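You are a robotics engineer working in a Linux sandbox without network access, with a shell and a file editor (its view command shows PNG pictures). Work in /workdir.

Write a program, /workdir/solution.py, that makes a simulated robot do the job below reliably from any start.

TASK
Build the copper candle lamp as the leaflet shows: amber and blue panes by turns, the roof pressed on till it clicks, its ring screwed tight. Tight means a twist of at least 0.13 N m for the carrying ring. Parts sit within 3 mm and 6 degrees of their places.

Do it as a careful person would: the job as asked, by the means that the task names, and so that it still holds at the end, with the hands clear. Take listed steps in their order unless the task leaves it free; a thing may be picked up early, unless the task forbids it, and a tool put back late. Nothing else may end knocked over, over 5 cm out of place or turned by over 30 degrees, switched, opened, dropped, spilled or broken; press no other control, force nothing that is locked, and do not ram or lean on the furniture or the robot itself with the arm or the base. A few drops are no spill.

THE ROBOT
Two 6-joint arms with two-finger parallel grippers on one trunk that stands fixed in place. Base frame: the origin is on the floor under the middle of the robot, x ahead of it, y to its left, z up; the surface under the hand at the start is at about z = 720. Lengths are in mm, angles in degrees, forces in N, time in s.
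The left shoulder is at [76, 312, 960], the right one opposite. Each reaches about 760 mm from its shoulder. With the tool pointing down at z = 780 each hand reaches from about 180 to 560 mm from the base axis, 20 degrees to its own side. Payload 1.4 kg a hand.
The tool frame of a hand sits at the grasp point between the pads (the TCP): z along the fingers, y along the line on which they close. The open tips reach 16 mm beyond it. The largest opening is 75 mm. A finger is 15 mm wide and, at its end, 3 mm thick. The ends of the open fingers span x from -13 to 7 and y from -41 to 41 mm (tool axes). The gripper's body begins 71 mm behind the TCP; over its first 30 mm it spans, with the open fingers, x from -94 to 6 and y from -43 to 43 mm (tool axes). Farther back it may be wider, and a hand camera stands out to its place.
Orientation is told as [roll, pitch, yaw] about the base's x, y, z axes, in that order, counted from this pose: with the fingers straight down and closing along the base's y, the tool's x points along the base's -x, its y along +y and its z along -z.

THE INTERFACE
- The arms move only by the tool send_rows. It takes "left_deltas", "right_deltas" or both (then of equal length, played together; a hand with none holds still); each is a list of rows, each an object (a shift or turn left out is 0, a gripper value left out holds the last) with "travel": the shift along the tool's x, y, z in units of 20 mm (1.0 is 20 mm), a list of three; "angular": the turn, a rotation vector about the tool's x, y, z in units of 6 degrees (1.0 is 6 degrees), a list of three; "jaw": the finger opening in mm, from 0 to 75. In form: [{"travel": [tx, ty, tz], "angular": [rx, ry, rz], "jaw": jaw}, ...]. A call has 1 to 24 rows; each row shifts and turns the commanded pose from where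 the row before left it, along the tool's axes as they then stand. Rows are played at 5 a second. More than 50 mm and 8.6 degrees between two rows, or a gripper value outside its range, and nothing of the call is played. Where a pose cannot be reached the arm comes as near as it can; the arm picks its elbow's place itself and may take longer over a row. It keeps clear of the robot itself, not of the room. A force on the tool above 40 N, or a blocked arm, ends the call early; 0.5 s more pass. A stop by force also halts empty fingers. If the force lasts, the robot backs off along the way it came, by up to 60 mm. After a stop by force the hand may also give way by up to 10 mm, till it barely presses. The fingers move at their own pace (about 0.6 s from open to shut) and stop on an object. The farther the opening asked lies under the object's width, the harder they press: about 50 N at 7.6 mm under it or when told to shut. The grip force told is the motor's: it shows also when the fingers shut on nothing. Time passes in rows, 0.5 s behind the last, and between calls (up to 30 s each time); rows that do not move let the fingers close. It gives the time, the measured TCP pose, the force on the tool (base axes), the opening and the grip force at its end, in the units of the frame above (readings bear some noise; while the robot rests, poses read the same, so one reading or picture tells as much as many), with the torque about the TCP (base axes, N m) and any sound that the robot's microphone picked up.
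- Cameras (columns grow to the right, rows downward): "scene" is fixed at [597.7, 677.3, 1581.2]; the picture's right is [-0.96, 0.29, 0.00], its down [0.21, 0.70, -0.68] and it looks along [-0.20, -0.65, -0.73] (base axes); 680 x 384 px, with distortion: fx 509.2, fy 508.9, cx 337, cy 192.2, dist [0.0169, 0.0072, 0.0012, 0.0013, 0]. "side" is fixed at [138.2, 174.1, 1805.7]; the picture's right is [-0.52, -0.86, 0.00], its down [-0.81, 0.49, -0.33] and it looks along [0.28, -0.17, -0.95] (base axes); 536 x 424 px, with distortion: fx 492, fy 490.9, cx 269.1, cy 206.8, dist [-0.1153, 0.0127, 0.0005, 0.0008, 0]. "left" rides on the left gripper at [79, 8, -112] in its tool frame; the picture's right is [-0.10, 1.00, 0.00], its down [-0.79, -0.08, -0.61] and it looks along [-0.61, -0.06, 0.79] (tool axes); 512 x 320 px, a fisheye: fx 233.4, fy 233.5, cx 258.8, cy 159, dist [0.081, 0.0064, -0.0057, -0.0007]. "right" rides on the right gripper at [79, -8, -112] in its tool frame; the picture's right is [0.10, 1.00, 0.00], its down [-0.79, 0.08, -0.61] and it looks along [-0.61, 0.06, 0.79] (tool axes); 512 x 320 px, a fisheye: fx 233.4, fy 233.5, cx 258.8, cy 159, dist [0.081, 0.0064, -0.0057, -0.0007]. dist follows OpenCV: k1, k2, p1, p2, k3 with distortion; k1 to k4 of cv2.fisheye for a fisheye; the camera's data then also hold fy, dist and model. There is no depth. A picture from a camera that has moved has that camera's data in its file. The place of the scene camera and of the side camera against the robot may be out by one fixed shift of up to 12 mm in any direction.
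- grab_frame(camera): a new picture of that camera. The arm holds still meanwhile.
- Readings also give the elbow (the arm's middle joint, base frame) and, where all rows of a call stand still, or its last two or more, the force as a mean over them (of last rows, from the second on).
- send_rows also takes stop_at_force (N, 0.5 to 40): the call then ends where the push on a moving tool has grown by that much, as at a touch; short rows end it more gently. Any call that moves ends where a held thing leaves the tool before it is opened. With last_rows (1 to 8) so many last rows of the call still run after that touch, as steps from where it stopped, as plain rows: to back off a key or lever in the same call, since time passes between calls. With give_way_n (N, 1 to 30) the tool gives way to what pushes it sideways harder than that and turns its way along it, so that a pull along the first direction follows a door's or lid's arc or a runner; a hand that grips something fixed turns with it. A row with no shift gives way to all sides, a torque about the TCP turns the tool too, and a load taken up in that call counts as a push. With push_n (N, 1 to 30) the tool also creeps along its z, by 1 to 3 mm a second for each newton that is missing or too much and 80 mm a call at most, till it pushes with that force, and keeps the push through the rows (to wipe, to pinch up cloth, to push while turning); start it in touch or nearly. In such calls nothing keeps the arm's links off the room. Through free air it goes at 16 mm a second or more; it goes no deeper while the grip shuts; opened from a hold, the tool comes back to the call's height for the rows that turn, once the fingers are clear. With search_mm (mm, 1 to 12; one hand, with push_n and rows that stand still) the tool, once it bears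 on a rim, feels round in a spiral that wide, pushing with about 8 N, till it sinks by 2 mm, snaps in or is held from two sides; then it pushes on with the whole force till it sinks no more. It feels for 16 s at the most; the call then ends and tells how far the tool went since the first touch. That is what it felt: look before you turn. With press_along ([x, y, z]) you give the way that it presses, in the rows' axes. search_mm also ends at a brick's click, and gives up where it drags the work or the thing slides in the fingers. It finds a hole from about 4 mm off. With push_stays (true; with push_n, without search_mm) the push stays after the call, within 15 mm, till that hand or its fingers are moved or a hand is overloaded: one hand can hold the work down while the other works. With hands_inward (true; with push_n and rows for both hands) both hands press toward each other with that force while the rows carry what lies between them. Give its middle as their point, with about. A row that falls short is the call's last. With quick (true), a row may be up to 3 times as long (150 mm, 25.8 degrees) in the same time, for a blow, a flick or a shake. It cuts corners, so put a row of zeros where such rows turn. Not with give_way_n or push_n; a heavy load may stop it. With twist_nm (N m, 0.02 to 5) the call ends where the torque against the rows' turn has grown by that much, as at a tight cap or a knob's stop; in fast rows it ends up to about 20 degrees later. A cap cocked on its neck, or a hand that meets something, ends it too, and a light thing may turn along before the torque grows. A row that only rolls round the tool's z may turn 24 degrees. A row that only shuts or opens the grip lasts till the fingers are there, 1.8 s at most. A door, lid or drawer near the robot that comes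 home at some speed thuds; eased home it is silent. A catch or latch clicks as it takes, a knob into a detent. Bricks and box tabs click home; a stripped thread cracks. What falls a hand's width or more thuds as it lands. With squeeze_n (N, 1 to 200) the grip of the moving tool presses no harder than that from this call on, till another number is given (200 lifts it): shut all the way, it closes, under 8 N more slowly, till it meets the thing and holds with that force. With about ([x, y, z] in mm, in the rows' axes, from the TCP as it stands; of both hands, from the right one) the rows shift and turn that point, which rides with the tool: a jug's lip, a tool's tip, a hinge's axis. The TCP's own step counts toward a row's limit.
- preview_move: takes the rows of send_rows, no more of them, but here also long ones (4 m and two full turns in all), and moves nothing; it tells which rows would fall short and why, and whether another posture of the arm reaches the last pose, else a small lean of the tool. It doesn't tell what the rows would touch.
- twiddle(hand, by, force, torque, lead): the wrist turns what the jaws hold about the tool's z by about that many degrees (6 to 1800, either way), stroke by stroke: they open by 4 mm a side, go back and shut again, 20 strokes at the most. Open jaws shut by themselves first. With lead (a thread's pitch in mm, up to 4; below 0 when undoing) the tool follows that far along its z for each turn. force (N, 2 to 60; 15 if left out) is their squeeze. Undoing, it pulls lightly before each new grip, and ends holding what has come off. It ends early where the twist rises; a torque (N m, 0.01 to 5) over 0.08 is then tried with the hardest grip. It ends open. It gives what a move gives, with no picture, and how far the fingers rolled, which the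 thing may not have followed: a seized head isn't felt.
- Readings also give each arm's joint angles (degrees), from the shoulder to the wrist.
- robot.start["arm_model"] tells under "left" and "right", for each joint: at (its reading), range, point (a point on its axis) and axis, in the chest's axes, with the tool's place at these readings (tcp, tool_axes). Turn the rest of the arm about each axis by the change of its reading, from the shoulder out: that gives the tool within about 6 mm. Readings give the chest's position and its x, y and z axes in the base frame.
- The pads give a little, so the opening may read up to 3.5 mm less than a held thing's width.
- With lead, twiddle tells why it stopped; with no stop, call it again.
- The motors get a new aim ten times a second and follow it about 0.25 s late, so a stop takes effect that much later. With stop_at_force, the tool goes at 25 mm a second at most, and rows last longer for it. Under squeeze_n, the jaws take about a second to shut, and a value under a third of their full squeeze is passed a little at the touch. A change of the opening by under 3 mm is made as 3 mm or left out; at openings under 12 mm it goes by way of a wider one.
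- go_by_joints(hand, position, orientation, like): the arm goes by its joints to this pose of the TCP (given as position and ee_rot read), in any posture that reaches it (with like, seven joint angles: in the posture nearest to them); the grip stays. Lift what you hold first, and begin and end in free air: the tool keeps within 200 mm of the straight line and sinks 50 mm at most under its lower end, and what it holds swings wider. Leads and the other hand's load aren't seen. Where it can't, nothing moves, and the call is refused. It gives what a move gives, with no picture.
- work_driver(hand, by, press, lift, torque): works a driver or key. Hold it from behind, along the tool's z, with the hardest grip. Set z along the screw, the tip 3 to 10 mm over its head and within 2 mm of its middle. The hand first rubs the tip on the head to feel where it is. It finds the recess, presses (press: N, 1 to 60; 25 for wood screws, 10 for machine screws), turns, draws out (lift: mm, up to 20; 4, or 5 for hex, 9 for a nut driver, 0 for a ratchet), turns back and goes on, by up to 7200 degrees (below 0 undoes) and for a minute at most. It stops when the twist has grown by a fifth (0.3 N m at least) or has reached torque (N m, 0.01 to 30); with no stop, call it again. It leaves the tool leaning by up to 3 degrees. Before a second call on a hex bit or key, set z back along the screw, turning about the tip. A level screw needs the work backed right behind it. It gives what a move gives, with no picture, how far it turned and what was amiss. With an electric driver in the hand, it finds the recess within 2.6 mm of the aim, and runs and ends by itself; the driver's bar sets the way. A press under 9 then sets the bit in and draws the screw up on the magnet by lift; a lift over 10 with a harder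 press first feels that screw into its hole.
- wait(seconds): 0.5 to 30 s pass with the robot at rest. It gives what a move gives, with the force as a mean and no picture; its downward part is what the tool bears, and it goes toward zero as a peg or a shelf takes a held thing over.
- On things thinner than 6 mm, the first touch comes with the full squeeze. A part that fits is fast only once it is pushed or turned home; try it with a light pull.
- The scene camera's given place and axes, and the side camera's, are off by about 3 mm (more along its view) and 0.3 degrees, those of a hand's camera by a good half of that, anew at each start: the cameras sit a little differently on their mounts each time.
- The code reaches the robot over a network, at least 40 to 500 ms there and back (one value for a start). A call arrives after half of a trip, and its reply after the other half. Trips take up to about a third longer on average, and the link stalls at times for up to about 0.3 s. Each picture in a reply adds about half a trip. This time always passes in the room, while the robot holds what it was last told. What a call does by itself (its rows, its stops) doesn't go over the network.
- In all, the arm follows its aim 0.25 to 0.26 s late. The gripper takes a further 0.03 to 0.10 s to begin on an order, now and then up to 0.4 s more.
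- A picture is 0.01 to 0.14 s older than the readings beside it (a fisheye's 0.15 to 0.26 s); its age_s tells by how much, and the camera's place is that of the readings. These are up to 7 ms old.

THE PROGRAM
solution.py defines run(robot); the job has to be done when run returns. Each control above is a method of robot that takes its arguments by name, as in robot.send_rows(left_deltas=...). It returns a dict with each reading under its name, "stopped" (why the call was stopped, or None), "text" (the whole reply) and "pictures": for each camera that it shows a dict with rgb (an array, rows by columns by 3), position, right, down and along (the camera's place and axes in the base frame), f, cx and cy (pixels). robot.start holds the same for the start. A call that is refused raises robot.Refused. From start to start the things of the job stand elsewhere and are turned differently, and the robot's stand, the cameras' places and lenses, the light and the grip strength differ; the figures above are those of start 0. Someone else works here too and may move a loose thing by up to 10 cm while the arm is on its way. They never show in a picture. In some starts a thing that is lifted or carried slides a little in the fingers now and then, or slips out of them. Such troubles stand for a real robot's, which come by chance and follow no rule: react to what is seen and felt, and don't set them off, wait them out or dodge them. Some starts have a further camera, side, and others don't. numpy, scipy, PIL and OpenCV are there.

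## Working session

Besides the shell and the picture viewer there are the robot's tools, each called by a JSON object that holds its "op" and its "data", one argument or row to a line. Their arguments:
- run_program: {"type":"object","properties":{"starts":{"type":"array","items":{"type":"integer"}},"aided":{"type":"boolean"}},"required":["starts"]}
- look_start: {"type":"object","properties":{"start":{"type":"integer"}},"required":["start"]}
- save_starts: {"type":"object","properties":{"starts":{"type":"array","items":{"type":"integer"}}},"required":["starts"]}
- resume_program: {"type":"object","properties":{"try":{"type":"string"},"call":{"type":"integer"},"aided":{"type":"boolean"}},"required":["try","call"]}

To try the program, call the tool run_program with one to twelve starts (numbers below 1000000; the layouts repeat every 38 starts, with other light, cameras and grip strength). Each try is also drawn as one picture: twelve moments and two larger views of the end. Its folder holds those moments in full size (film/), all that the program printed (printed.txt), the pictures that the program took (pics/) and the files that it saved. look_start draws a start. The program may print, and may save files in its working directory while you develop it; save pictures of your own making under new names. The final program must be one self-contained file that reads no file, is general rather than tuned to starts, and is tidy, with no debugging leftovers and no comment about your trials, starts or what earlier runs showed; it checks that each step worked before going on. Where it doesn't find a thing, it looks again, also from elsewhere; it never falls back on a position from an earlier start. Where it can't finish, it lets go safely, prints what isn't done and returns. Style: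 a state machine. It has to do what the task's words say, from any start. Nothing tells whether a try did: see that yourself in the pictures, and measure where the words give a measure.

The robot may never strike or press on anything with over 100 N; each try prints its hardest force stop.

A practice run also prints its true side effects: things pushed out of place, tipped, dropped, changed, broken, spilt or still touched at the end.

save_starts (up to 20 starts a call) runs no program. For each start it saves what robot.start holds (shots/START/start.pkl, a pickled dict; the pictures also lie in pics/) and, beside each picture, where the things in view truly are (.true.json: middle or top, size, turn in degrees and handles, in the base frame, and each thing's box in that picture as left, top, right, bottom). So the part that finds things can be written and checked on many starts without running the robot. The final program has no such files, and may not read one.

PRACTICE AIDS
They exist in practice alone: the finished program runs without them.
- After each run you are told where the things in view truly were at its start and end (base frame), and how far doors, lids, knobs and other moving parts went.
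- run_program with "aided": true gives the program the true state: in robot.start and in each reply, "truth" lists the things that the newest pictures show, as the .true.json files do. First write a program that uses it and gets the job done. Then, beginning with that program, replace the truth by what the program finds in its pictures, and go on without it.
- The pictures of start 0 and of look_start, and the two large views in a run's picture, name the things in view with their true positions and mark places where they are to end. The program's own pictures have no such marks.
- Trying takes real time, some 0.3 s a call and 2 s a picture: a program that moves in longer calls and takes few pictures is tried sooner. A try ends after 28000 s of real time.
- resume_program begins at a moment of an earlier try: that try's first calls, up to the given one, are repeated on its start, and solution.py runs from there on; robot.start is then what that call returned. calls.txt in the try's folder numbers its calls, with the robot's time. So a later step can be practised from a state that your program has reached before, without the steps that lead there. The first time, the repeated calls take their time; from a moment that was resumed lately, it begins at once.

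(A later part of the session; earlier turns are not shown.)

{"op": "run_program", "data": {
  "starts": [208,209,210,211,212,213,214,215,216,217,218,219]
}}

```text
start 208: the program ran to its end; ended at 760 s after 516 calls; force stops 0; side effects: none; picture: runs/089_start208/film.png
truly, at the start (base frame, mm): copper frame middle [498.0, 34.0, 780.0], turned 1.0 degrees; candle holder middle [388.0, -97.0, 743.0], turned 106.0 degrees; short candle middle [405.0, 244.0, 750.0], turned -30.0 degrees; amber pane middle [457.0, 265.0, 777.0], turned -91.0 degrees; blue pane middle [457.0, 179.0, 777.0], turned -91.0 degrees; amber pane middle [507.0, 179.0, 777.0], turned -91.0 degrees; blue pane middle [507.0, 265.0, 777.0], turned -91.0 degrees; amber pane middle [557.0, 264.0, 777.0], turned -91.0 degrees; blue pane middle [557.0, 178.0, 777.0], turned -91.0 degrees; copper roof middle [509.0, -261.0, 765.0], turned -83.0 degrees; carrying ring middle [351.0, -250.0, 728.0], turned -156.0 degrees; pane rack middle [507.0, 222.0, 732.0], turned -91.0 degrees; button peg middle [390.0, 490.0, 748.0], turned 180.0 degrees; button peg middle [440.0, 490.0, 748.0], turned 180.0 degrees; cedar rail middle [495.0, 490.0, 801.0], turned -90.0 degrees; rail rack middle [475.0, 490.0, 733.0], turned -90.0 degrees
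truly, at the end (base frame, mm): copper frame middle [418.0, 45.0, 780.0], turned -13.0 degrees; candle holder middle [418.0, 45.0, 756.0], turned 89.0 degrees; short candle middle [418.0, 44.0, 791.0], turned -76.0 degrees; amber pane middle [406.0, -8.0, 789.0], turned 168.0 degrees; blue pane middle [429.0, 98.0, 789.0], turned 168.0 degrees; amber pane middle [377.0, 82.0, 789.0], turned -133.0 degrees; blue pane middle [366.0, 29.0, 789.0], turned -73.0 degrees; amber pane middle [469.0, 62.0, 789.0], turned -72.0 degrees; blue pane middle [457.0, 9.0, 789.0], turned -132.0 degrees; copper roof middle [418.0, 45.0, 877.0], turned -73.0 degrees; carrying ring middle [418.0, 45.0, 940.0], turned -12.0 degrees; button peg middle [390.0, 490.0, 748.0], turned 180.0 degrees; cedar rail middle [495.0, 490.0, 801.0], turned -90.0 degrees; button peg middle [440.0, 490.0, 748.0], turned 180.0 degrees; rail rack middle [475.0, 490.0, 733.0], turned -90.0 degrees; cedar rail middle [555.0, 490.0, 801.0], turned -90.0 degrees
The lamp is built.

start 209: the program ran to its end; ended at 878 s after 590 calls; force stops 0; side effects: none; picture: runs/089_start209/film.png
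truly, at the start (base frame, mm): copper frame middle [567.0, -8.0, 780.0], turned 129.0 degrees; candle holder middle [425.0, -82.0, 743.0], turned -75.0 degrees; short candle middle [407.0, 198.0, 750.0], turned 17.0 degrees; amber pane middle [487.0, 281.0, 777.0], turned -57.0 degrees; blue pane middle [534.0, 208.0, 777.0], turned -57.0 degrees; amber pane middle [576.0, 236.0, 777.0], turned -57.0 degrees; blue pane middle [529.0, 308.0, 777.0], turned -57.0 degrees; amber pane middle [571.0, 335.0, 777.0], turned -57.0 degrees; blue pane middle [618.0, 263.0, 777.0], turned -57.0 degrees; copper roof middle [596.0, -257.0, 765.0], turned 96.0 degrees; carrying ring middle [420.0, -302.0, 728.0], turned -77.0 degrees; button peg middle [490.0, 540.0, 748.0], turned 180.0 degrees; button peg middle [540.0, 540.0, 748.0], turned 180.0 degrees; cedar rail middle [595.0, 540.0, 801.0], turned -90.0 degrees; rail rack middle [575.0, 540.0, 733.0], turned -90.0 degrees; drilled stile middle [440.0, 800.0, 738.0], turned -90.0 degrees
truly, at the end (base frame, mm): copper frame middle [436.0, 55.0, 780.0], turned 96.0 degrees; candle holder middle [436.0, 55.0, 756.0], turned -90.0 degrees; short candle middle [436.0, 55.0, 791.0], turned -36.0 degrees; amber pane middle [383.0, 49.0, 789.0], turned -84.0 degrees; blue pane middle [490.0, 61.0, 789.0], turned -84.0 degrees; amber pane middle [468.0, 12.0, 789.0], turned -144.0 degrees; blue pane middle [414.0, 6.0, 789.0], turned 156.0 degrees; amber pane middle [458.0, 105.0, 789.0], turned 156.0 degrees; blue pane middle [404.0, 99.0, 789.0], turned -144.0 degrees; copper roof middle [436.0, 55.0, 877.0], turned 96.0 degrees; carrying ring middle [436.0, 55.0, 940.0], turned -24.0 degrees; button peg middle [490.0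, 540.0, 748.0], turned 180.0 degrees; pane rack middle [552.0, 272.0, 732.0], turned -57.0 degrees; button peg middle [540.0, 540.0, 748.0], turned 180.0 degrees; cedar rail middle [595.0, 540.0, 801.0], turned -90.0 degrees; rail rack middle [575.0, 540.0, 733.0], turned -90.0 degrees
Setback: the frame is not where it was
The lamp is built.

start 210: the program ran to its end; ended at 904 s after 572 calls; force stops 0; side effects: none; picture: runs/089_start210/film.png
truly, at the start (base frame, mm): copper frame middle [516.0, 0.0, 780.0], turned -86.0 degrees; candle holder middle [354.0, -42.0, 743.0], turned -175.0 degrees; short candle middle [407.0, -22.0, 750.0], turned 139.0 degrees; amber pane middle [407.0, 283.0, 777.0], turned -80.0 degrees; blue pane middle [422.0, 198.0, 777.0], turned -80.0 degrees; amber pane middle [471.0, 207.0, 777.0], turned -80.0 degrees; blue pane middle [456.0, 292.0, 777.0], turned -80.0 degrees; amber pane middle [505.0, 301.0, 777.0], turned -80.0 degrees; blue pane middle [520.0, 216.0, 777.0], turned -80.0 degrees; copper roof middle [616.0, -252.0, 765.0], turned -52.0 degrees; carrying ring middle [427.0, -261.0, 728.0], turned -138.0 degrees; pane rack middle [463.0, 250.0, 732.0], turned -80.0 degrees; button peg middle [440.0, 490.0, 748.0], turned 180.0 degrees; button peg middle [490.0, 490.0, 748.0], turned 180.0 degrees; cedar rail middle [545.0, 490.0, 801.0], turned -90.0 degrees; rail rack middle [525.0, 490.0, 733.0], turned -90.0 degrees
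truly, at the end (base frame, mm): copper frame middle [402.0, 53.0, 780.0], turned -92.0 degrees; candle holder middle [402.0, 53.0, 756.0], turned -114.0 degrees; short candle middle [402.0, 53.0, 791.0], turned 103.0 degrees; amber pane middle [374.0, 7.0, 789.0], turned 148.0 degrees; blue pane middle [428.0, 6.0, 789.0], turned -152.0 degrees; amber pane middle [377.0, 101.0, 789.0], turned -152.0 degrees; blue pane middle [349.0, 55.0, 789.0], turned -92.0 degrees; amber pane middle [457.0, 52.0, 789.0], turned -92.0 degrees; blue pane middle [431.0, 99.0, 789.0], turned 148.0 degrees; copper roof middle [402.0, 53.0, 877.0], turned -32.0 degrees; carrying ring middle [402.0, 53.0, 940.0], turned -33.0 degrees; button peg middle [440.0, 490.0, 748.0], turned 180.0 degrees; button peg middle [490.0, 490.0, 748.0], turned 180.0 degrees; cedar rail middle [545.0, 490.0, 801.0], turned -90.0 degrees; pane rack middle [463.0, 250.0, 732.0], turned -80.0 degrees; rail rack middle [525.0, 490.0, 733.0], turned -90.0 degrees
The lamp is built.

start 211: the program ran to its end; ended at 787 s after 542 calls; force stops 0; side effects: none; picture: runs/089_start211/film.png
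truly, at the start (base frame, mm): copper frame middle [527.0, -32.0, 780.0], turned -95.0 degrees; candle holder middle [387.0, -136.0, 743.0], turned -72.0 degrees; short candle middle [401.0, 59.0, 750.0], turned 53.0 degrees; amber pane middle [478.0, 244.0, 777.0], turned -93.0 degrees; blue pane middle [474.0, 158.0, 777.0], turned -93.0 degrees; amber pane middle [524.0, 156.0, 777.0], turned -93.0 degrees; blue pane middle [528.0, 241.0, 777.0], turned -93.0 degrees; amber pane middle [578.0, 239.0, 777.0], turned -93.0 degrees; blue pane middle [574.0, 153.0, 777.0], turned -93.0 degrees; copper roof middle [561.0, -250.0, 765.0], turned -88.0 degrees; carrying ring middle [438.0, -254.0, 728.0], turned 16.0 degrees; button peg middle [440.0, 440.0, 748.0], turned 180.0 degrees; drilled stile middle [390.0, 700.0, 738.0], turned -90.0 degrees; button peg middle [490.0, 440.0, 748.0], turned 180.0 degrees; cedar rail middle [545.0, 440.0, 801.0], turned -90.0 degrees; plain stile middle [465.0, 700.0, 738.0], turned -90.0 degrees
truly, at the end (base frame, mm): copper frame middle [389.0, 39.0, 780.0], turned -90.0 degrees; candle holder middle [389.0, 39.0, 756.0], turned -38.0 degrees; short candle middle [389.0, 39.0, 791.0], turned 62.0 degrees; amber pane middle [416.0, 86.0, 789.0], turned 150.0 degrees; blue pane middle [362.0, -8.0, 789.0], turned 150.0 degrees; amber pane middle [335.0, 39.0, 789.0], turned -90.0 degrees; blue pane middle [443.0, 39.0, 789.0], turned -90.0 degrees; amber pane middle [417.0, -8.0, 789.0], turned -150.0 degrees; blue pane middle [362.0, 85.0, 789.0], turned -150.0 degrees; copper roof middle [389.0, 39.0, 877.0], turned -30.0 degrees; carrying ring middle [389.0, 39.0, 940.0], turned -40.0 degrees; button peg middle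 [440.0, 440.0, 748.0], turned 180.0 degrees; button peg middle [490.0, 440.0, 748.0], turned 180.0 degrees; cedar rail middle [545.0, 440.0, 801.0], turned -90.0 degrees; rail rack middle [525.0, 440.0, 733.0], turned -90.0 degrees; cedar rail middle [605.0, 440.0, 801.0], turned -90.0 degrees
The lamp is built.

start 212: the program ran to its end; ended at 1012 s after 574 calls; force stops 0; side effects: none; picture: runs/089_start212/film.png
truly, at the start (base frame, mm): copper frame middle [484.0, -9.0, 780.0], turned 63.0 degrees; candle holder middle [397.0, -363.0, 743.0], turned -129.0 degrees; short candle middle [344.0, 102.0, 750.0], turned -116.0 degrees; amber pane middle [445.0, 254.0, 777.0], turned -90.0 degrees; blue pane middle [444.0, 168.0, 777.0], turned -90.0 degrees; amber pane middle [494.0, 167.0, 777.0], turned -90.0 degrees; blue pane middle [495.0, 253.0, 777.0], turned -90.0 degrees; amber pane middle [545.0, 253.0, 777.0], turned -90.0 degrees; blue pane middle [544.0, 167.0, 777.0], turned -90.0 degrees; copper roof middle [501.0, -210.0, 765.0], turned -89.0 degrees; carrying ring middle [317.0, -237.0, 728.0], turned 142.0 degrees; pane rack middle [495.0, 210.0, 732.0], turned -90.0 degrees; button peg middle [390.0, 490.0, 748.0], turned 180.0 degrees; cedar rail middle [495.0, 490.0, 801.0], turned -90.0 degrees; button peg middle [440.0, 490.0, 748.0], turned 180.0 degrees; cedar rail middle [555.0, 490.0, 801.0], turned -90.0 degrees
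truly, at the end (base frame, mm): copper frame middle [377.0, 37.0, 780.0], turned 31.0 degrees; candle holder middle [377.0, 36.0, 756.0], turned -127.0 degrees; short candle middle [377.0, 36.0, 791.0], turned -145.0 degrees; amber pane middle [323.0, 35.0, 789.0], turned -89.0 degrees; blue pane middle [349.0, 83.0, 789.0], turned -149.0 degrees; amber pane middle [403.0, 84.0, 789.0], turned 151.0 degrees; blue pane middle [431.0, 38.0, 789.0], turned -89.0 degrees; amber pane middle [405.0, -10.0, 789.0], turned -149.0 degrees; blue pane middle [350.0, -11.0, 789.0], turned 151.0 degrees; copper roof middle [377.0, 37.0, 877.0], turned -89.0 degrees; carrying ring middle [377.0, 37.0, 940.0], turned 151.0 degrees; button peg middle [390.0, 490.0, 748.0], turned 180.0 degrees; cedar rail middle [495.0, 490.0, 801.0], turned -90.0 degrees; button peg middle [440.0, 490.0, 748.0], turned 180.0 degrees; rail rack middle [475.0, 490.0, 733.0], turned -90.0 degrees; cedar rail middle [555.0, 490.0, 801.0], turned -90.0 degrees
The lamp is built.

start 213: the program ran to its end; ended at 942 s after 597 calls; force stops 0; side effects: none; picture: runs/089_start213/film.png
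truly, at the start (base frame, mm): copper frame middle [468.0, -20.0, 780.0], turned -178.0 degrees; candle holder middle [546.0, -158.0, 743.0], turned -4.0 degrees; short candle middle [347.0, -50.0, 750.0], turned 102.0 degrees; amber pane middle [390.0, 231.0, 777.0], turned -104.0 degrees; blue pane middle [369.0, 148.0, 777.0], turned -104.0 degrees; amber pane middle [417.0, 135.0, 777.0], turned -104.0 degrees; blue pane middle [438.0, 219.0, 777.0], turned -104.0 degrees; amber pane middle [487.0, 207.0, 777.0], turned -104.0 degrees; blue pane middle [466.0, 123.0, 777.0], turned -104.0 degrees; copper roof middle [512.0, -279.0, 765.0], turned -94.0 degrees; carrying ring middle [332.0, -152.0, 728.0], turned -100.0 degrees; button peg middle [390.0, 440.0, 748.0], turned 180.0 degrees; button peg middle [440.0, 440.0, 748.0], turned 180.0 degrees; cedar rail middle [495.0, 440.0, 801.0], turned -90.0 degrees; rail rack middle [475.0, 440.0, 733.0], turned -90.0 degrees; drilled stile middle [340.0, 700.0, 738.0], turned -90.0 degrees
truly, at the end (base frame, mm): copper frame middle [335.0, 10.0, 780.0], turned 144.0 degrees; candle holder middle [335.0, 10.0, 756.0], turned -24.0 degrees; short candle middle [335.0, 10.0, 791.0], turned 87.0 degrees; amber pane middle [281.0, 15.0, 789.0], turned -96.0 degrees; blue pane middle [312.0, 59.0, 789.0], turned -156.0 degrees; amber pane middle [357.0, -39.0, 789.0], turned -156.0 degrees; blue pane middle [304.0, -34.0, 789.0], turned 144.0 degrees; amber pane middle [366.0, 54.0, 789.0], turned 144.0 degrees; blue pane middle [389.0, 5.0, 789.0], turned -96.0 degrees; copper roof middle [335.0, 10.0, 877.0], turned -96.0 degrees; carrying ring middle [335.0, 10.0, 940.0], turned -36.0 degrees; button peg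 middle [390.0, 440.0, 748.0], turned 180.0 degrees; cedar rail middle [495.0, 440.0, 801.0], turned -90.0 degrees; button peg middle [440.0, 440.0, 748.0], turned 180.0 degrees; rail rack middle [475.0, 440.0, 733.0], turned -90.0 degrees; cedar rail middle [555.0, 440.0, 801.0], turned -90.0 degrees
Setback: the amber pane 1 has slipped out of the fingers
Setback: the roof has slipped out of the fingers
The lamp is built.

start 214: the program ran to its end; ended at 1081 s after 556 calls; force stops 0; side effects: none; picture: runs/089_start214/film.png
truly, at the start (base frame, mm): copper frame middle [421.0, -50.0, 780.0], turned -131.0 degrees; candle holder middle [488.0, -284.0, 743.0], turned 18.0 degrees; short candle middle [390.0, 109.0, 750.0], turned -58.0 degrees; amber pane middle [473.0, 227.0, 777.0], turned -95.0 degrees; blue pane middle [466.0, 141.0, 777.0], turned -95.0 degrees; amber pane middle [516.0, 137.0, 777.0], turned -95.0 degrees; blue pane middle [523.0, 223.0, 777.0], turned -95.0 degrees; amber pane middle [573.0, 219.0, 777.0], turned -95.0 degrees; blue pane middle [566.0, 133.0, 777.0], turned -95.0 degrees; copper roof middle [628.0, -280.0, 765.0], turned 88.0 degrees; carrying ring middle [493.0, -388.0, 728.0], turned -61.0 degrees; button peg middle [440.0, 440.0, 748.0], turned 180.0 degrees; drilled stile middle [390.0, 700.0, 738.0], turned -90.0 degrees; button peg middle [490.0, 440.0, 748.0], turned 180.0 degrees; cedar rail middle [545.0, 440.0, 801.0], turned -90.0 degrees; plain stile middle [465.0, 700.0, 738.0], turned -90.0 degrees
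truly, at the end (base frame, mm): copper frame middle [383.0, 20.0, 780.0], turned -144.0 degrees; candle holder middle [383.0, 20.0, 756.0], turned 22.0 degrees; short candle middle [384.0, 20.0, 791.0], turned -125.0 degrees; amber pane middle [329.0, 15.0, 789.0], turned -84.0 degrees; blue pane middle [361.0, -29.0, 789.0], turned 156.0 degrees; amber pane middle [416.0, -23.0, 789.0], turned -144.0 degrees; blue pane middle [437.0, 26.0, 789.0], turned -84.0 degrees; amber pane middle [405.0, 70.0, 789.0], turned 156.0 degrees; blue pane middle [351.0, 64.0, 789.0], turned -144.0 degrees; copper roof middle [383.0, 20.0, 877.0], turned 96.0 degrees; carrying ring middle [383.0, 20.0, 940.0], turned -25.0 degrees; button peg middle [440.0, 440.0, 748.0], turned 180.0 degrees; button peg middle [490.0, 440.0, 748.0], turned 180.0 degrees; cedar rail middle [545.0, 440.0, 801.0], turned -90.0 degrees; rail rack middle [525.0, 440.0, 733.0], turned -90.0 degrees; cedar rail middle [605.0, 440.0, 801.0], turned -90.0 degrees
The lamp is built.

start 215: the program ran to its end; ended at 892 s after 593 calls; force stops 0; side effects: none; picture: runs/089_start215/film.png
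truly, at the start (base frame, mm): copper frame middle [455.0, 48.0, 780.0], turned 24.0 degrees; candle holder middle [602.0, -49.0, 743.0], turned -127.0 degrees; short candle middle [299.0, 228.0, 750.0], turned -161.0 degrees; amber pane middle [420.0, 375.0, 777.0], turned -104.0 degrees; blue pane middle [400.0, 291.0, 777.0], turned -104.0 degrees; amber pane middle [449.0, 279.0, 777.0], turned -104.0 degrees; blue pane middle [469.0, 363.0, 777.0], turned -104.0 degrees; amber pane middle [518.0, 351.0, 777.0], turned -104.0 degrees; blue pane middle [497.0, 267.0, 777.0], turned -104.0 degrees; copper roof middle [544.0, -236.0, 765.0], turned 5.0 degrees; carrying ring middle [390.0, -175.0, 728.0], turned 1.0 degrees; button peg middle [390.0, 590.0, 748.0], turned 180.0 degrees; button peg middle [440.0, 590.0, 748.0], turned 180.0 degrees; cedar rail middle [495.0, 590.0, 801.0], turned -90.0 degrees; rail rack middle [475.0, 590.0, 733.0], turned -90.0 degrees; cedar rail middle [555.0, 590.0, 801.0], turned -90.0 degrees
truly, at the end (base frame, mm): copper frame middle [379.0, 79.0, 780.0], turned -21.0 degrees; candle holder middle [380.0, 79.0, 756.0], turned -157.0 degrees; short candle middle [380.0, 80.0, 791.0], turned -157.0 degrees; amber pane middle [345.0, 120.0, 789.0], turned -141.0 degrees; blue pane middle [326.0, 70.0, 789.0], turned -81.0 degrees; amber pane middle [360.0, 29.0, 789.0], turned 159.0 degrees; blue pane middle [413.0, 37.0, 789.0], turned -141.0 degrees; amber pane middle [433.0, 87.0, 789.0], turned -81.0 degrees; blue pane middle [398.0, 129.0, 789.0], turned 159.0 degrees; copper roof middle [379.0, 79.0, 877.0], turned 39.0 degrees; carrying ring middle [379.0, 79.0, 940.0], turned -21.0 degrees; pane rack middle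 [459.0, 321.0, 732.0], turned -104.0 degrees; button peg middle [390.0, 590.0, 748.0], turned 180.0 degrees; cedar rail middle [495.0, 590.0, 801.0], turned -90.0 degrees; button peg middle [440.0, 590.0, 748.0], turned 180.0 degrees; rail rack middle [475.0, 590.0, 733.0], turned -90.0 degrees
The lamp is built.

start 216: the program ran to its end; ended at 757 s after 530 calls; force stops 0; side effects: none; picture: runs/089_start216/film.png
truly, at the start (base frame, mm): copper frame middle [506.0, 14.0, 780.0], turned -84.0 degrees; candle holder middle [321.0, -2.0, 743.0], turned -9.0 degrees; short candle middle [320.0, 118.0, 750.0], turned -141.0 degrees; amber pane middle [462.0, 277.0, 777.0], turned -109.0 degrees; blue pane middle [433.0, 196.0, 777.0], turned -109.0 degrees; amber pane middle [481.0, 179.0, 777.0], turned -109.0 degrees; blue pane middle [509.0, 260.0, 777.0], turned -109.0 degrees; amber pane middle [556.0, 244.0, 777.0], turned -109.0 degrees; blue pane middle [528.0, 163.0, 777.0], turned -109.0 degrees; copper roof middle [477.0, -313.0, 765.0], turned 157.0 degrees; carrying ring middle [484.0, -126.0, 728.0], turned 177.0 degrees; pane rack middle [495.0, 220.0, 732.0], turned -109.0 degrees; button peg middle [390.0, 490.0, 748.0], turned 180.0 degrees; cedar rail middle [495.0, 490.0, 801.0], turned -90.0 degrees; button peg middle [440.0, 490.0, 748.0], turned 180.0 degrees; rail rack middle [475.0, 490.0, 733.0], turned -90.0 degrees
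truly, at the end (base frame, mm): copper frame middle [373.0, 64.0, 780.0], turned -80.0 degrees; candle holder middle [373.0, 64.0, 756.0], turned -36.0 degrees; short candle middle [374.0, 64.0, 791.0], turned -142.0 degrees; amber pane middle [355.0, 13.0, 789.0], turned 160.0 degrees; blue pane middle [320.0, 54.0, 789.0], turned -80.0 degrees; amber pane middle [427.0, 73.0, 789.0], turned -80.0 degrees; blue pane middle [408.0, 22.0, 789.0], turned -140.0 degrees; amber pane middle [338.0, 104.0, 789.0], turned -140.0 degrees; blue pane middle [392.0, 115.0, 789.0], turned 160.0 degrees; copper roof middle [373.0, 64.0, 877.0], turned -140.0 degrees; carrying ring middle [373.0, 64.0, 940.0], turned 160.0 degrees; button peg middle [390.0, 490.0, 748.0], turned 180.0 degrees; cedar rail middle [495.0, 490.0, 801.0], turned -90.0 degrees; rail rack middle [475.0, 490.0, 733.0], turned -90.0 degrees; cedar rail middle [555.0, 490.0, 801.0], turned -90.0 degrees; pane rack middle [495.0, 220.0, 732.0], turned -109.0 degrees
Setback: the holder is not where it was
The lamp is built.

start 217: the program ran to its end; ended at 924 s after 560 calls; force stops 0; side effects: none; picture: runs/089_start217/film.png
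truly, at the start (base frame, mm): copper frame middle [486.0, 77.0, 780.0], turned 1.0 degrees; candle holder middle [390.0, -161.0, 743.0], turned 160.0 degrees; short candle middle [358.0, 219.0, 750.0], turned 76.0 degrees; amber pane middle [470.0, 321.0, 777.0], turned -89.0 degrees; blue pane middle [472.0, 235.0, 777.0], turned -89.0 degrees; amber pane middle [522.0, 236.0, 777.0], turned -89.0 degrees; blue pane middle [520.0, 322.0, 777.0], turned -89.0 degrees; amber pane middle [570.0, 323.0, 777.0], turned -89.0 degrees; blue pane middle [572.0, 237.0, 777.0], turned -89.0 degrees; copper roof middle [514.0, -211.0, 765.0], turned -95.0 degrees; carrying ring middle [452.0, -64.0, 728.0], turned -48.0 degrees; pane rack middle [521.0, 279.0, 732.0], turned -89.0 degrees; button peg middle [390.0, 540.0, 748.0], turned 180.0 degrees; cedar rail middle [495.0, 540.0, 801.0], turned -90.0 degrees; button peg middle [440.0, 540.0, 748.0], turned 180.0 degrees; rail rack middle [475.0, 540.0, 733.0], turned -90.0 degrees
truly, at the end (base frame, mm): copper frame middle [397.0, 80.0, 780.0], turned -20.0 degrees; candle holder middle [397.0, 80.0, 756.0], turned 175.0 degrees; short candle middle [397.0, 80.0, 791.0], turned 40.0 degrees; amber pane middle [415.0, 131.0, 789.0], turned 160.0 degrees; blue pane middle [362.0, 121.0, 789.0], turned -140.0 degrees; amber pane middle [432.0, 39.0, 789.0], turned -140.0 degrees; blue pane middle [379.0, 30.0, 789.0], turned 160.0 degrees; amber pane middle [344.0, 71.0, 789.0], turned -80.0 degrees; blue pane middle [450.0, 90.0, 789.0], turned -80.0 degrees; copper roof middle [397.0, 80.0, 877.0], turned -20.0 degrees; carrying ring middle [397.0, 80.0, 940.0], turned -10.0 degrees; button peg middle [390.0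, 540.0, 748.0], turned 180.0 degrees; cedar rail middle [495.0, 540.0, 801.0], turned -90.0 degrees; button peg middle [440.0, 540.0, 748.0], turned 180.0 degrees; rail rack middle [475.0, 540.0, 733.0], turned -90.0 degrees; cedar rail middle [555.0, 540.0, 801.0], turned -90.0 degrees
The lamp is built.

start 218: the program ran to its end; ended at 1111 s after 625 calls; force stops 0; side effects: none; picture: runs/089_start218/film.png
truly, at the start (base frame, mm): copper frame middle [431.0, -26.0, 780.0], turned -134.0 degrees; candle holder middle [359.0, -195.0, 743.0], turned -33.0 degrees; short candle middle [505.0, 132.0, 750.0], turned 18.0 degrees; amber pane middle [412.0, 357.0, 777.0], turned -118.0 degrees; blue pane middle [371.0, 282.0, 777.0], turned -118.0 degrees; amber pane middle [415.0, 258.0, 777.0], turned -118.0 degrees; blue pane middle [456.0, 334.0, 777.0], turned -118.0 degrees; amber pane middle [500.0, 310.0, 777.0], turned -118.0 degrees; blue pane middle [459.0, 234.0, 777.0], turned -118.0 degrees; copper roof middle [668.0, -203.0, 765.0], turned 97.0 degrees; carrying ring middle [444.0, -214.0, 728.0], turned 43.0 degrees; button peg middle [440.0, 540.0, 748.0], turned 180.0 degrees; button peg middle [490.0, 540.0, 748.0], turned 180.0 degrees; cedar rail middle [545.0, 540.0, 801.0], turned -90.0 degrees; drilled stile middle [390.0, 800.0, 738.0], turned -90.0 degrees; rail rack middle [525.0, 540.0, 733.0], turned -90.0 degrees
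truly, at the end (base frame, mm): copper frame middle [438.0, -27.0, 780.0], turned -152.0 degrees; short candle middle [438.0, -27.0, 791.0], turned -24.0 degrees; amber pane middle [464.0, -74.0, 789.0], turned -152.0 degrees; blue pane middle [492.0, -28.0, 789.0], turned -92.0 degrees; amber pane middle [466.0, 19.0, 789.0], turned 149.0 degrees; blue pane middle [412.0, 21.0, 789.0], turned -151.0 degrees; amber pane middle [384.0, -26.0, 789.0], turned -92.0 degrees; blue pane middle [410.0, -73.0, 789.0], turned 149.0 degrees; copper roof middle [438.0, -27.0, 877.0], turned 148.0 degrees; carrying ring middle [438.0, -27.0, 940.0], turned 159.0 degrees; pane rack middle [436.0, 296.0, 732.0], turned -118.0 degrees; button peg middle [440.0, 540.0, 748.0], turned 180.0 degrees; button peg middle [490.0, 540.0, 748.0], turned 180.0 degrees; cedar rail middle [545.0, 540.0, 801.0], turned -90.0 degrees; rail rack middle [525.0, 540.0, 733.0], turned -90.0 degrees; cedar rail middle [605.0, 540.0, 801.0], turned -90.0 degrees
The lamp is built.

start 219: the program ran to its end; ended at 1101 s after 688 calls; force stops 0; side effects: none; picture: runs/089_start219/film.png
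truly, at the start (base frame, mm): copper frame middle [449.0, -63.0, 780.0], turned -179.0 degrees; candle holder middle [387.0, 59.0, 743.0], turned -130.0 degrees; short candle middle [417.0, 206.0, 750.0], turned 125.0 degrees; amber pane middle [482.0, 222.0, 777.0], turned -97.0 degrees; blue pane middle [473.0, 137.0, 777.0], turned -97.0 degrees; amber pane middle [522.0, 131.0, 777.0], turned -97.0 degrees; blue pane middle [532.0, 217.0, 777.0], turned -97.0 degrees; amber pane middle [582.0, 211.0, 777.0], turned -97.0 degrees; blue pane middle [572.0, 125.0, 777.0], turned -97.0 degrees; copper roof middle [571.0, -239.0, 765.0], turned -85.0 degrees; carrying ring middle [413.0, -191.0, 728.0], turned -169.0 degrees; pane rack middle [527.0, 174.0, 732.0], turned -97.0 degrees; button peg middle [440.0, 490.0, 748.0], turned 180.0 degrees; button peg middle [490.0, 490.0, 748.0], turned 180.0 degrees; cedar rail middle [545.0, 490.0, 801.0], turned -90.0 degrees; rail rack middle [525.0, 490.0, 733.0], turned -90.0 degrees
truly, at the end (base frame, mm): copper frame middle [451.0, -11.0, 780.0], turned 158.0 degrees; candle holder middle [451.0, -11.0, 756.0], turned -13.0 degrees; short candle middle [452.0, -11.0, 791.0], turned 87.0 degrees; amber pane middle [431.0, -60.0, 789.0], turned 158.0 degrees; blue pane middle [484.0, -53.0, 789.0], turned -142.0 degrees; amber pane middle [418.0, 32.0, 789.0], turned -142.0 degrees; blue pane middle [398.0, -18.0, 789.0], turned -82.0 degrees; amber pane middle [504.0, -4.0, 789.0], turned -82.0 degrees; blue pane middle [471.0, 39.0, 789.0], turned 158.0 degrees; copper roof middle [451.0, -11.0, 877.0], turned -82.0 degrees; carrying ring middle [451.0, -11.0, 940.0], turned 158.0 degrees; button peg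 middle [440.0, 490.0, 748.0], turned 180.0 degrees; button peg middle [490.0, 490.0, 748.0], turned 180.0 degrees; cedar rail middle [545.0, 490.0, 801.0], turned -90.0 degrees; rail rack middle [525.0, 490.0, 733.0], turned -90.0 degrees; cedar rail middle [605.0, 490.0, 801.0], turned -90.0 degrees
Setback: the holder has slipped out of the fingers
Setback: the holder does not go into its seat
The lamp is built.
```

```bash
cd /workdir && cmp solution.py tmp/final_089.py && cmp solution.py final.py && echo same && wc -l solution.py && python3 -c "import ast;ast.parse(open('solution.py').read());print('parses')" && grep -nE "open\(|truth|pickle|imwrite|imread|\.save\(|np\.load" solution.py; ls runs | tail -14
```

```text
same
2291 solution.py
parses
087_start7
088_start14
089_start208
089_start209
089_start210
089_start211
089_start212
089_start213
089_start214
089_start215
089_start216
089_start217
089_start218
089_start219
```

View /workdir/runs/089_start218/film.png

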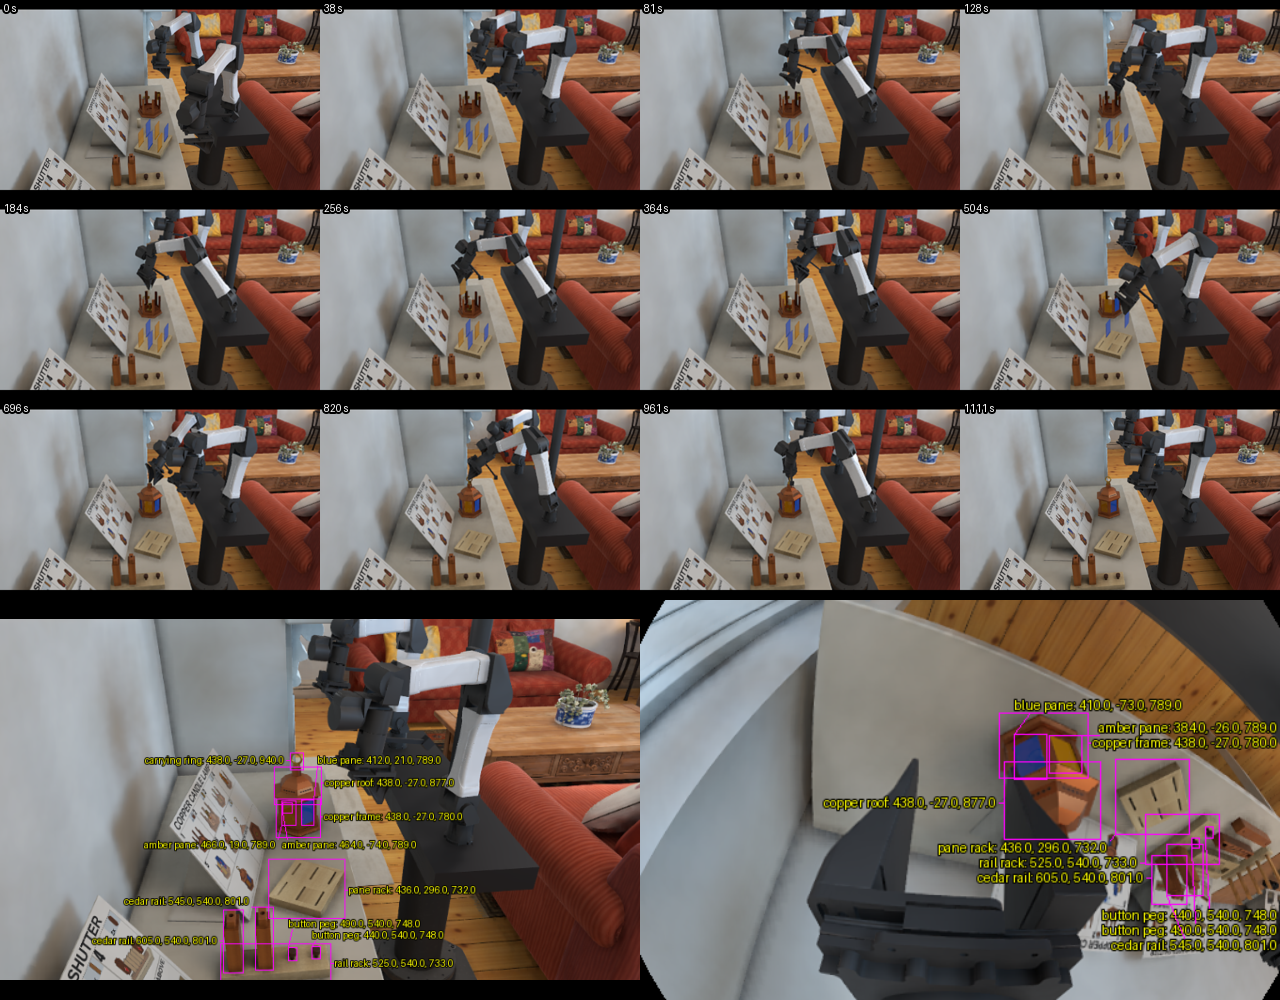

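```bash
cd /workdir; ls runs/089_start218; for d in runs/089_start2*; do echo "== $d"; tail -12 $d/printed.txt | cut -c1-200; done
```

```text
calls.txt
film
film.png
pics
printed.txt
solution.py
== runs/089_start208
The lamp is built.
== runs/089_start209
Setback: the frame is not where it was
The lamp is built.
== runs/089_start210
The lamp is built.
== runs/089_start211
The lamp is built.
== runs/089_start212
The lamp is built.
== runs/089_start213
Setback: the amber pane 1 has slipped out of the fingers
Setback: the roof has slipped out of the fingers
The lamp is built.
== runs/089_start214
The lamp is built.
== runs/089_start215
The lamp is built.
== runs/089_start216
Setback: the holder is not where it was
The lamp is built.
== runs/089_start217
The lamp is built.
== runs/089_start218
The lamp is built.
== runs/089_start219
Setback: the holder has slipped out of the fingers
Setback: the holder does not go into its seat
The lamp is built.
```

```bash
cd /workdir && sed -n 1,30p solution.py && grep -nE "def (screw|tighten|.*ring.*)\(" solution.py && tail -60 solution.py
```

```text
"""Builds the copper candle lamp: frame, holder, candle, panes, roof, carrying ring.

The parts are found and measured by fitting their outlines to the hand cameras' pictures.
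Every look at the frame also refines the arms' calibration.  Lengths are in mm, angles in
degrees; poses are 4 x 4 matrices in the base frame unless their name says otherwise.
"""
import collections
import copy
import functools
import itertools
import re

import cv2
import numpy as np
from scipy.spatial.distance import cdist
from scipy.spatial.transform import Rotation

TABLE = 720.0
UP = np.array([0.0, 0.0, 1.0])


class Trouble(Exception):
    """A step did not go as it should."""


class Lost(Trouble):
    """A thing is not where it was thought to be."""

    def __init__(self, name):
        super().__init__(f"the {name} is not where it was")
83:def bearing(vector):
406:def ring_shape():
1363:    def sight_ring(self, view, turned=0):
1370:    def ring_on_stud(self, view, guess, turned=0):
2070:    def measure_ring(self, arm):
2083:    def fit_ring(self, arm, seat):
2104:    def check_ring(self, arm, turned=0):
2108:    def grip_ring(self, arm, handling, grip):
2121:    def turn_ring(self, arm, handling, angle):
2240:    def screw(self):
        self.note_progress()
        return self.choose

    def note_progress(self):
        self.setbacks = self.moves = 0
        for arm in self.arms.values():
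            arm.mishaps.clear()

    def screw(self):
        self.strokes += 1
        if self.strokes > MOST_STROKES:
            return self.withdraw
        arm, handling, grip, angle = self.planner.stroke(self.snug)
        self.worker.grip_ring(arm, handling, grip)
        self.snug, self.tight = self.worker.turn_ring(arm, handling, angle)
        self.note_progress()
        return self.withdraw if self.tight else self.screw

    def recover(self):
        """Gets the hands clear, finds again what has gone astray, and takes the work up where it stands."""
        self.reply = self.robot.wait(seconds=1)
        for arm in self.arms.values():
            arm.check_hold()
        for arm in self.arms.values():
            self.worker.back_off(arm)
        if not self.surveyed:
            return self.survey
        if isinstance(self.trouble, Lost):
            self.room.missing.add(self.trouble.name)
        for name in sorted(self.room.missing, key=list(SHAPES).index):
            self.scout.search(name)
            self.room.missing.remove(name)
        mounted = {name for name, thing in self.things.items() if thing.parent is self.things["frame"]}
        if self.left and self.plan.name in mounted & set(self.left):
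            return self.next_part
        self.left = self.left or ([] if "ring" in mounted else ["ring"])
        arm = self.holding
        if arm and self.plan.seats and not isinstance(self.trouble, Awkward) and self.worker.inspect(arm):
            return self.hand_over if self.plan.meeting and arm is self.plan.arm else self.put_in
        if arm:
            self.scout.search(self.worker.put_aside(arm))
        return self.choose

    def withdraw(self):
        """Lets go safely and takes the hands clear."""
        for arm in self.arms.values():
            self.worker.back_off(arm)
        if self.holding:
            self.worker.put_aside(self.holding)
        for arm in self.arms.values():
            arm.park()
        return self.report

    def report(self):
        undone = [f"the {name} is not put in" for name in self.left] + ([] if self.tight else ["the ring is not screwed tight"])
        print("Not done: " + "; ".join(undone) if undone else "The lamp is built.")


def run(robot):
    Job(robot).run()
```

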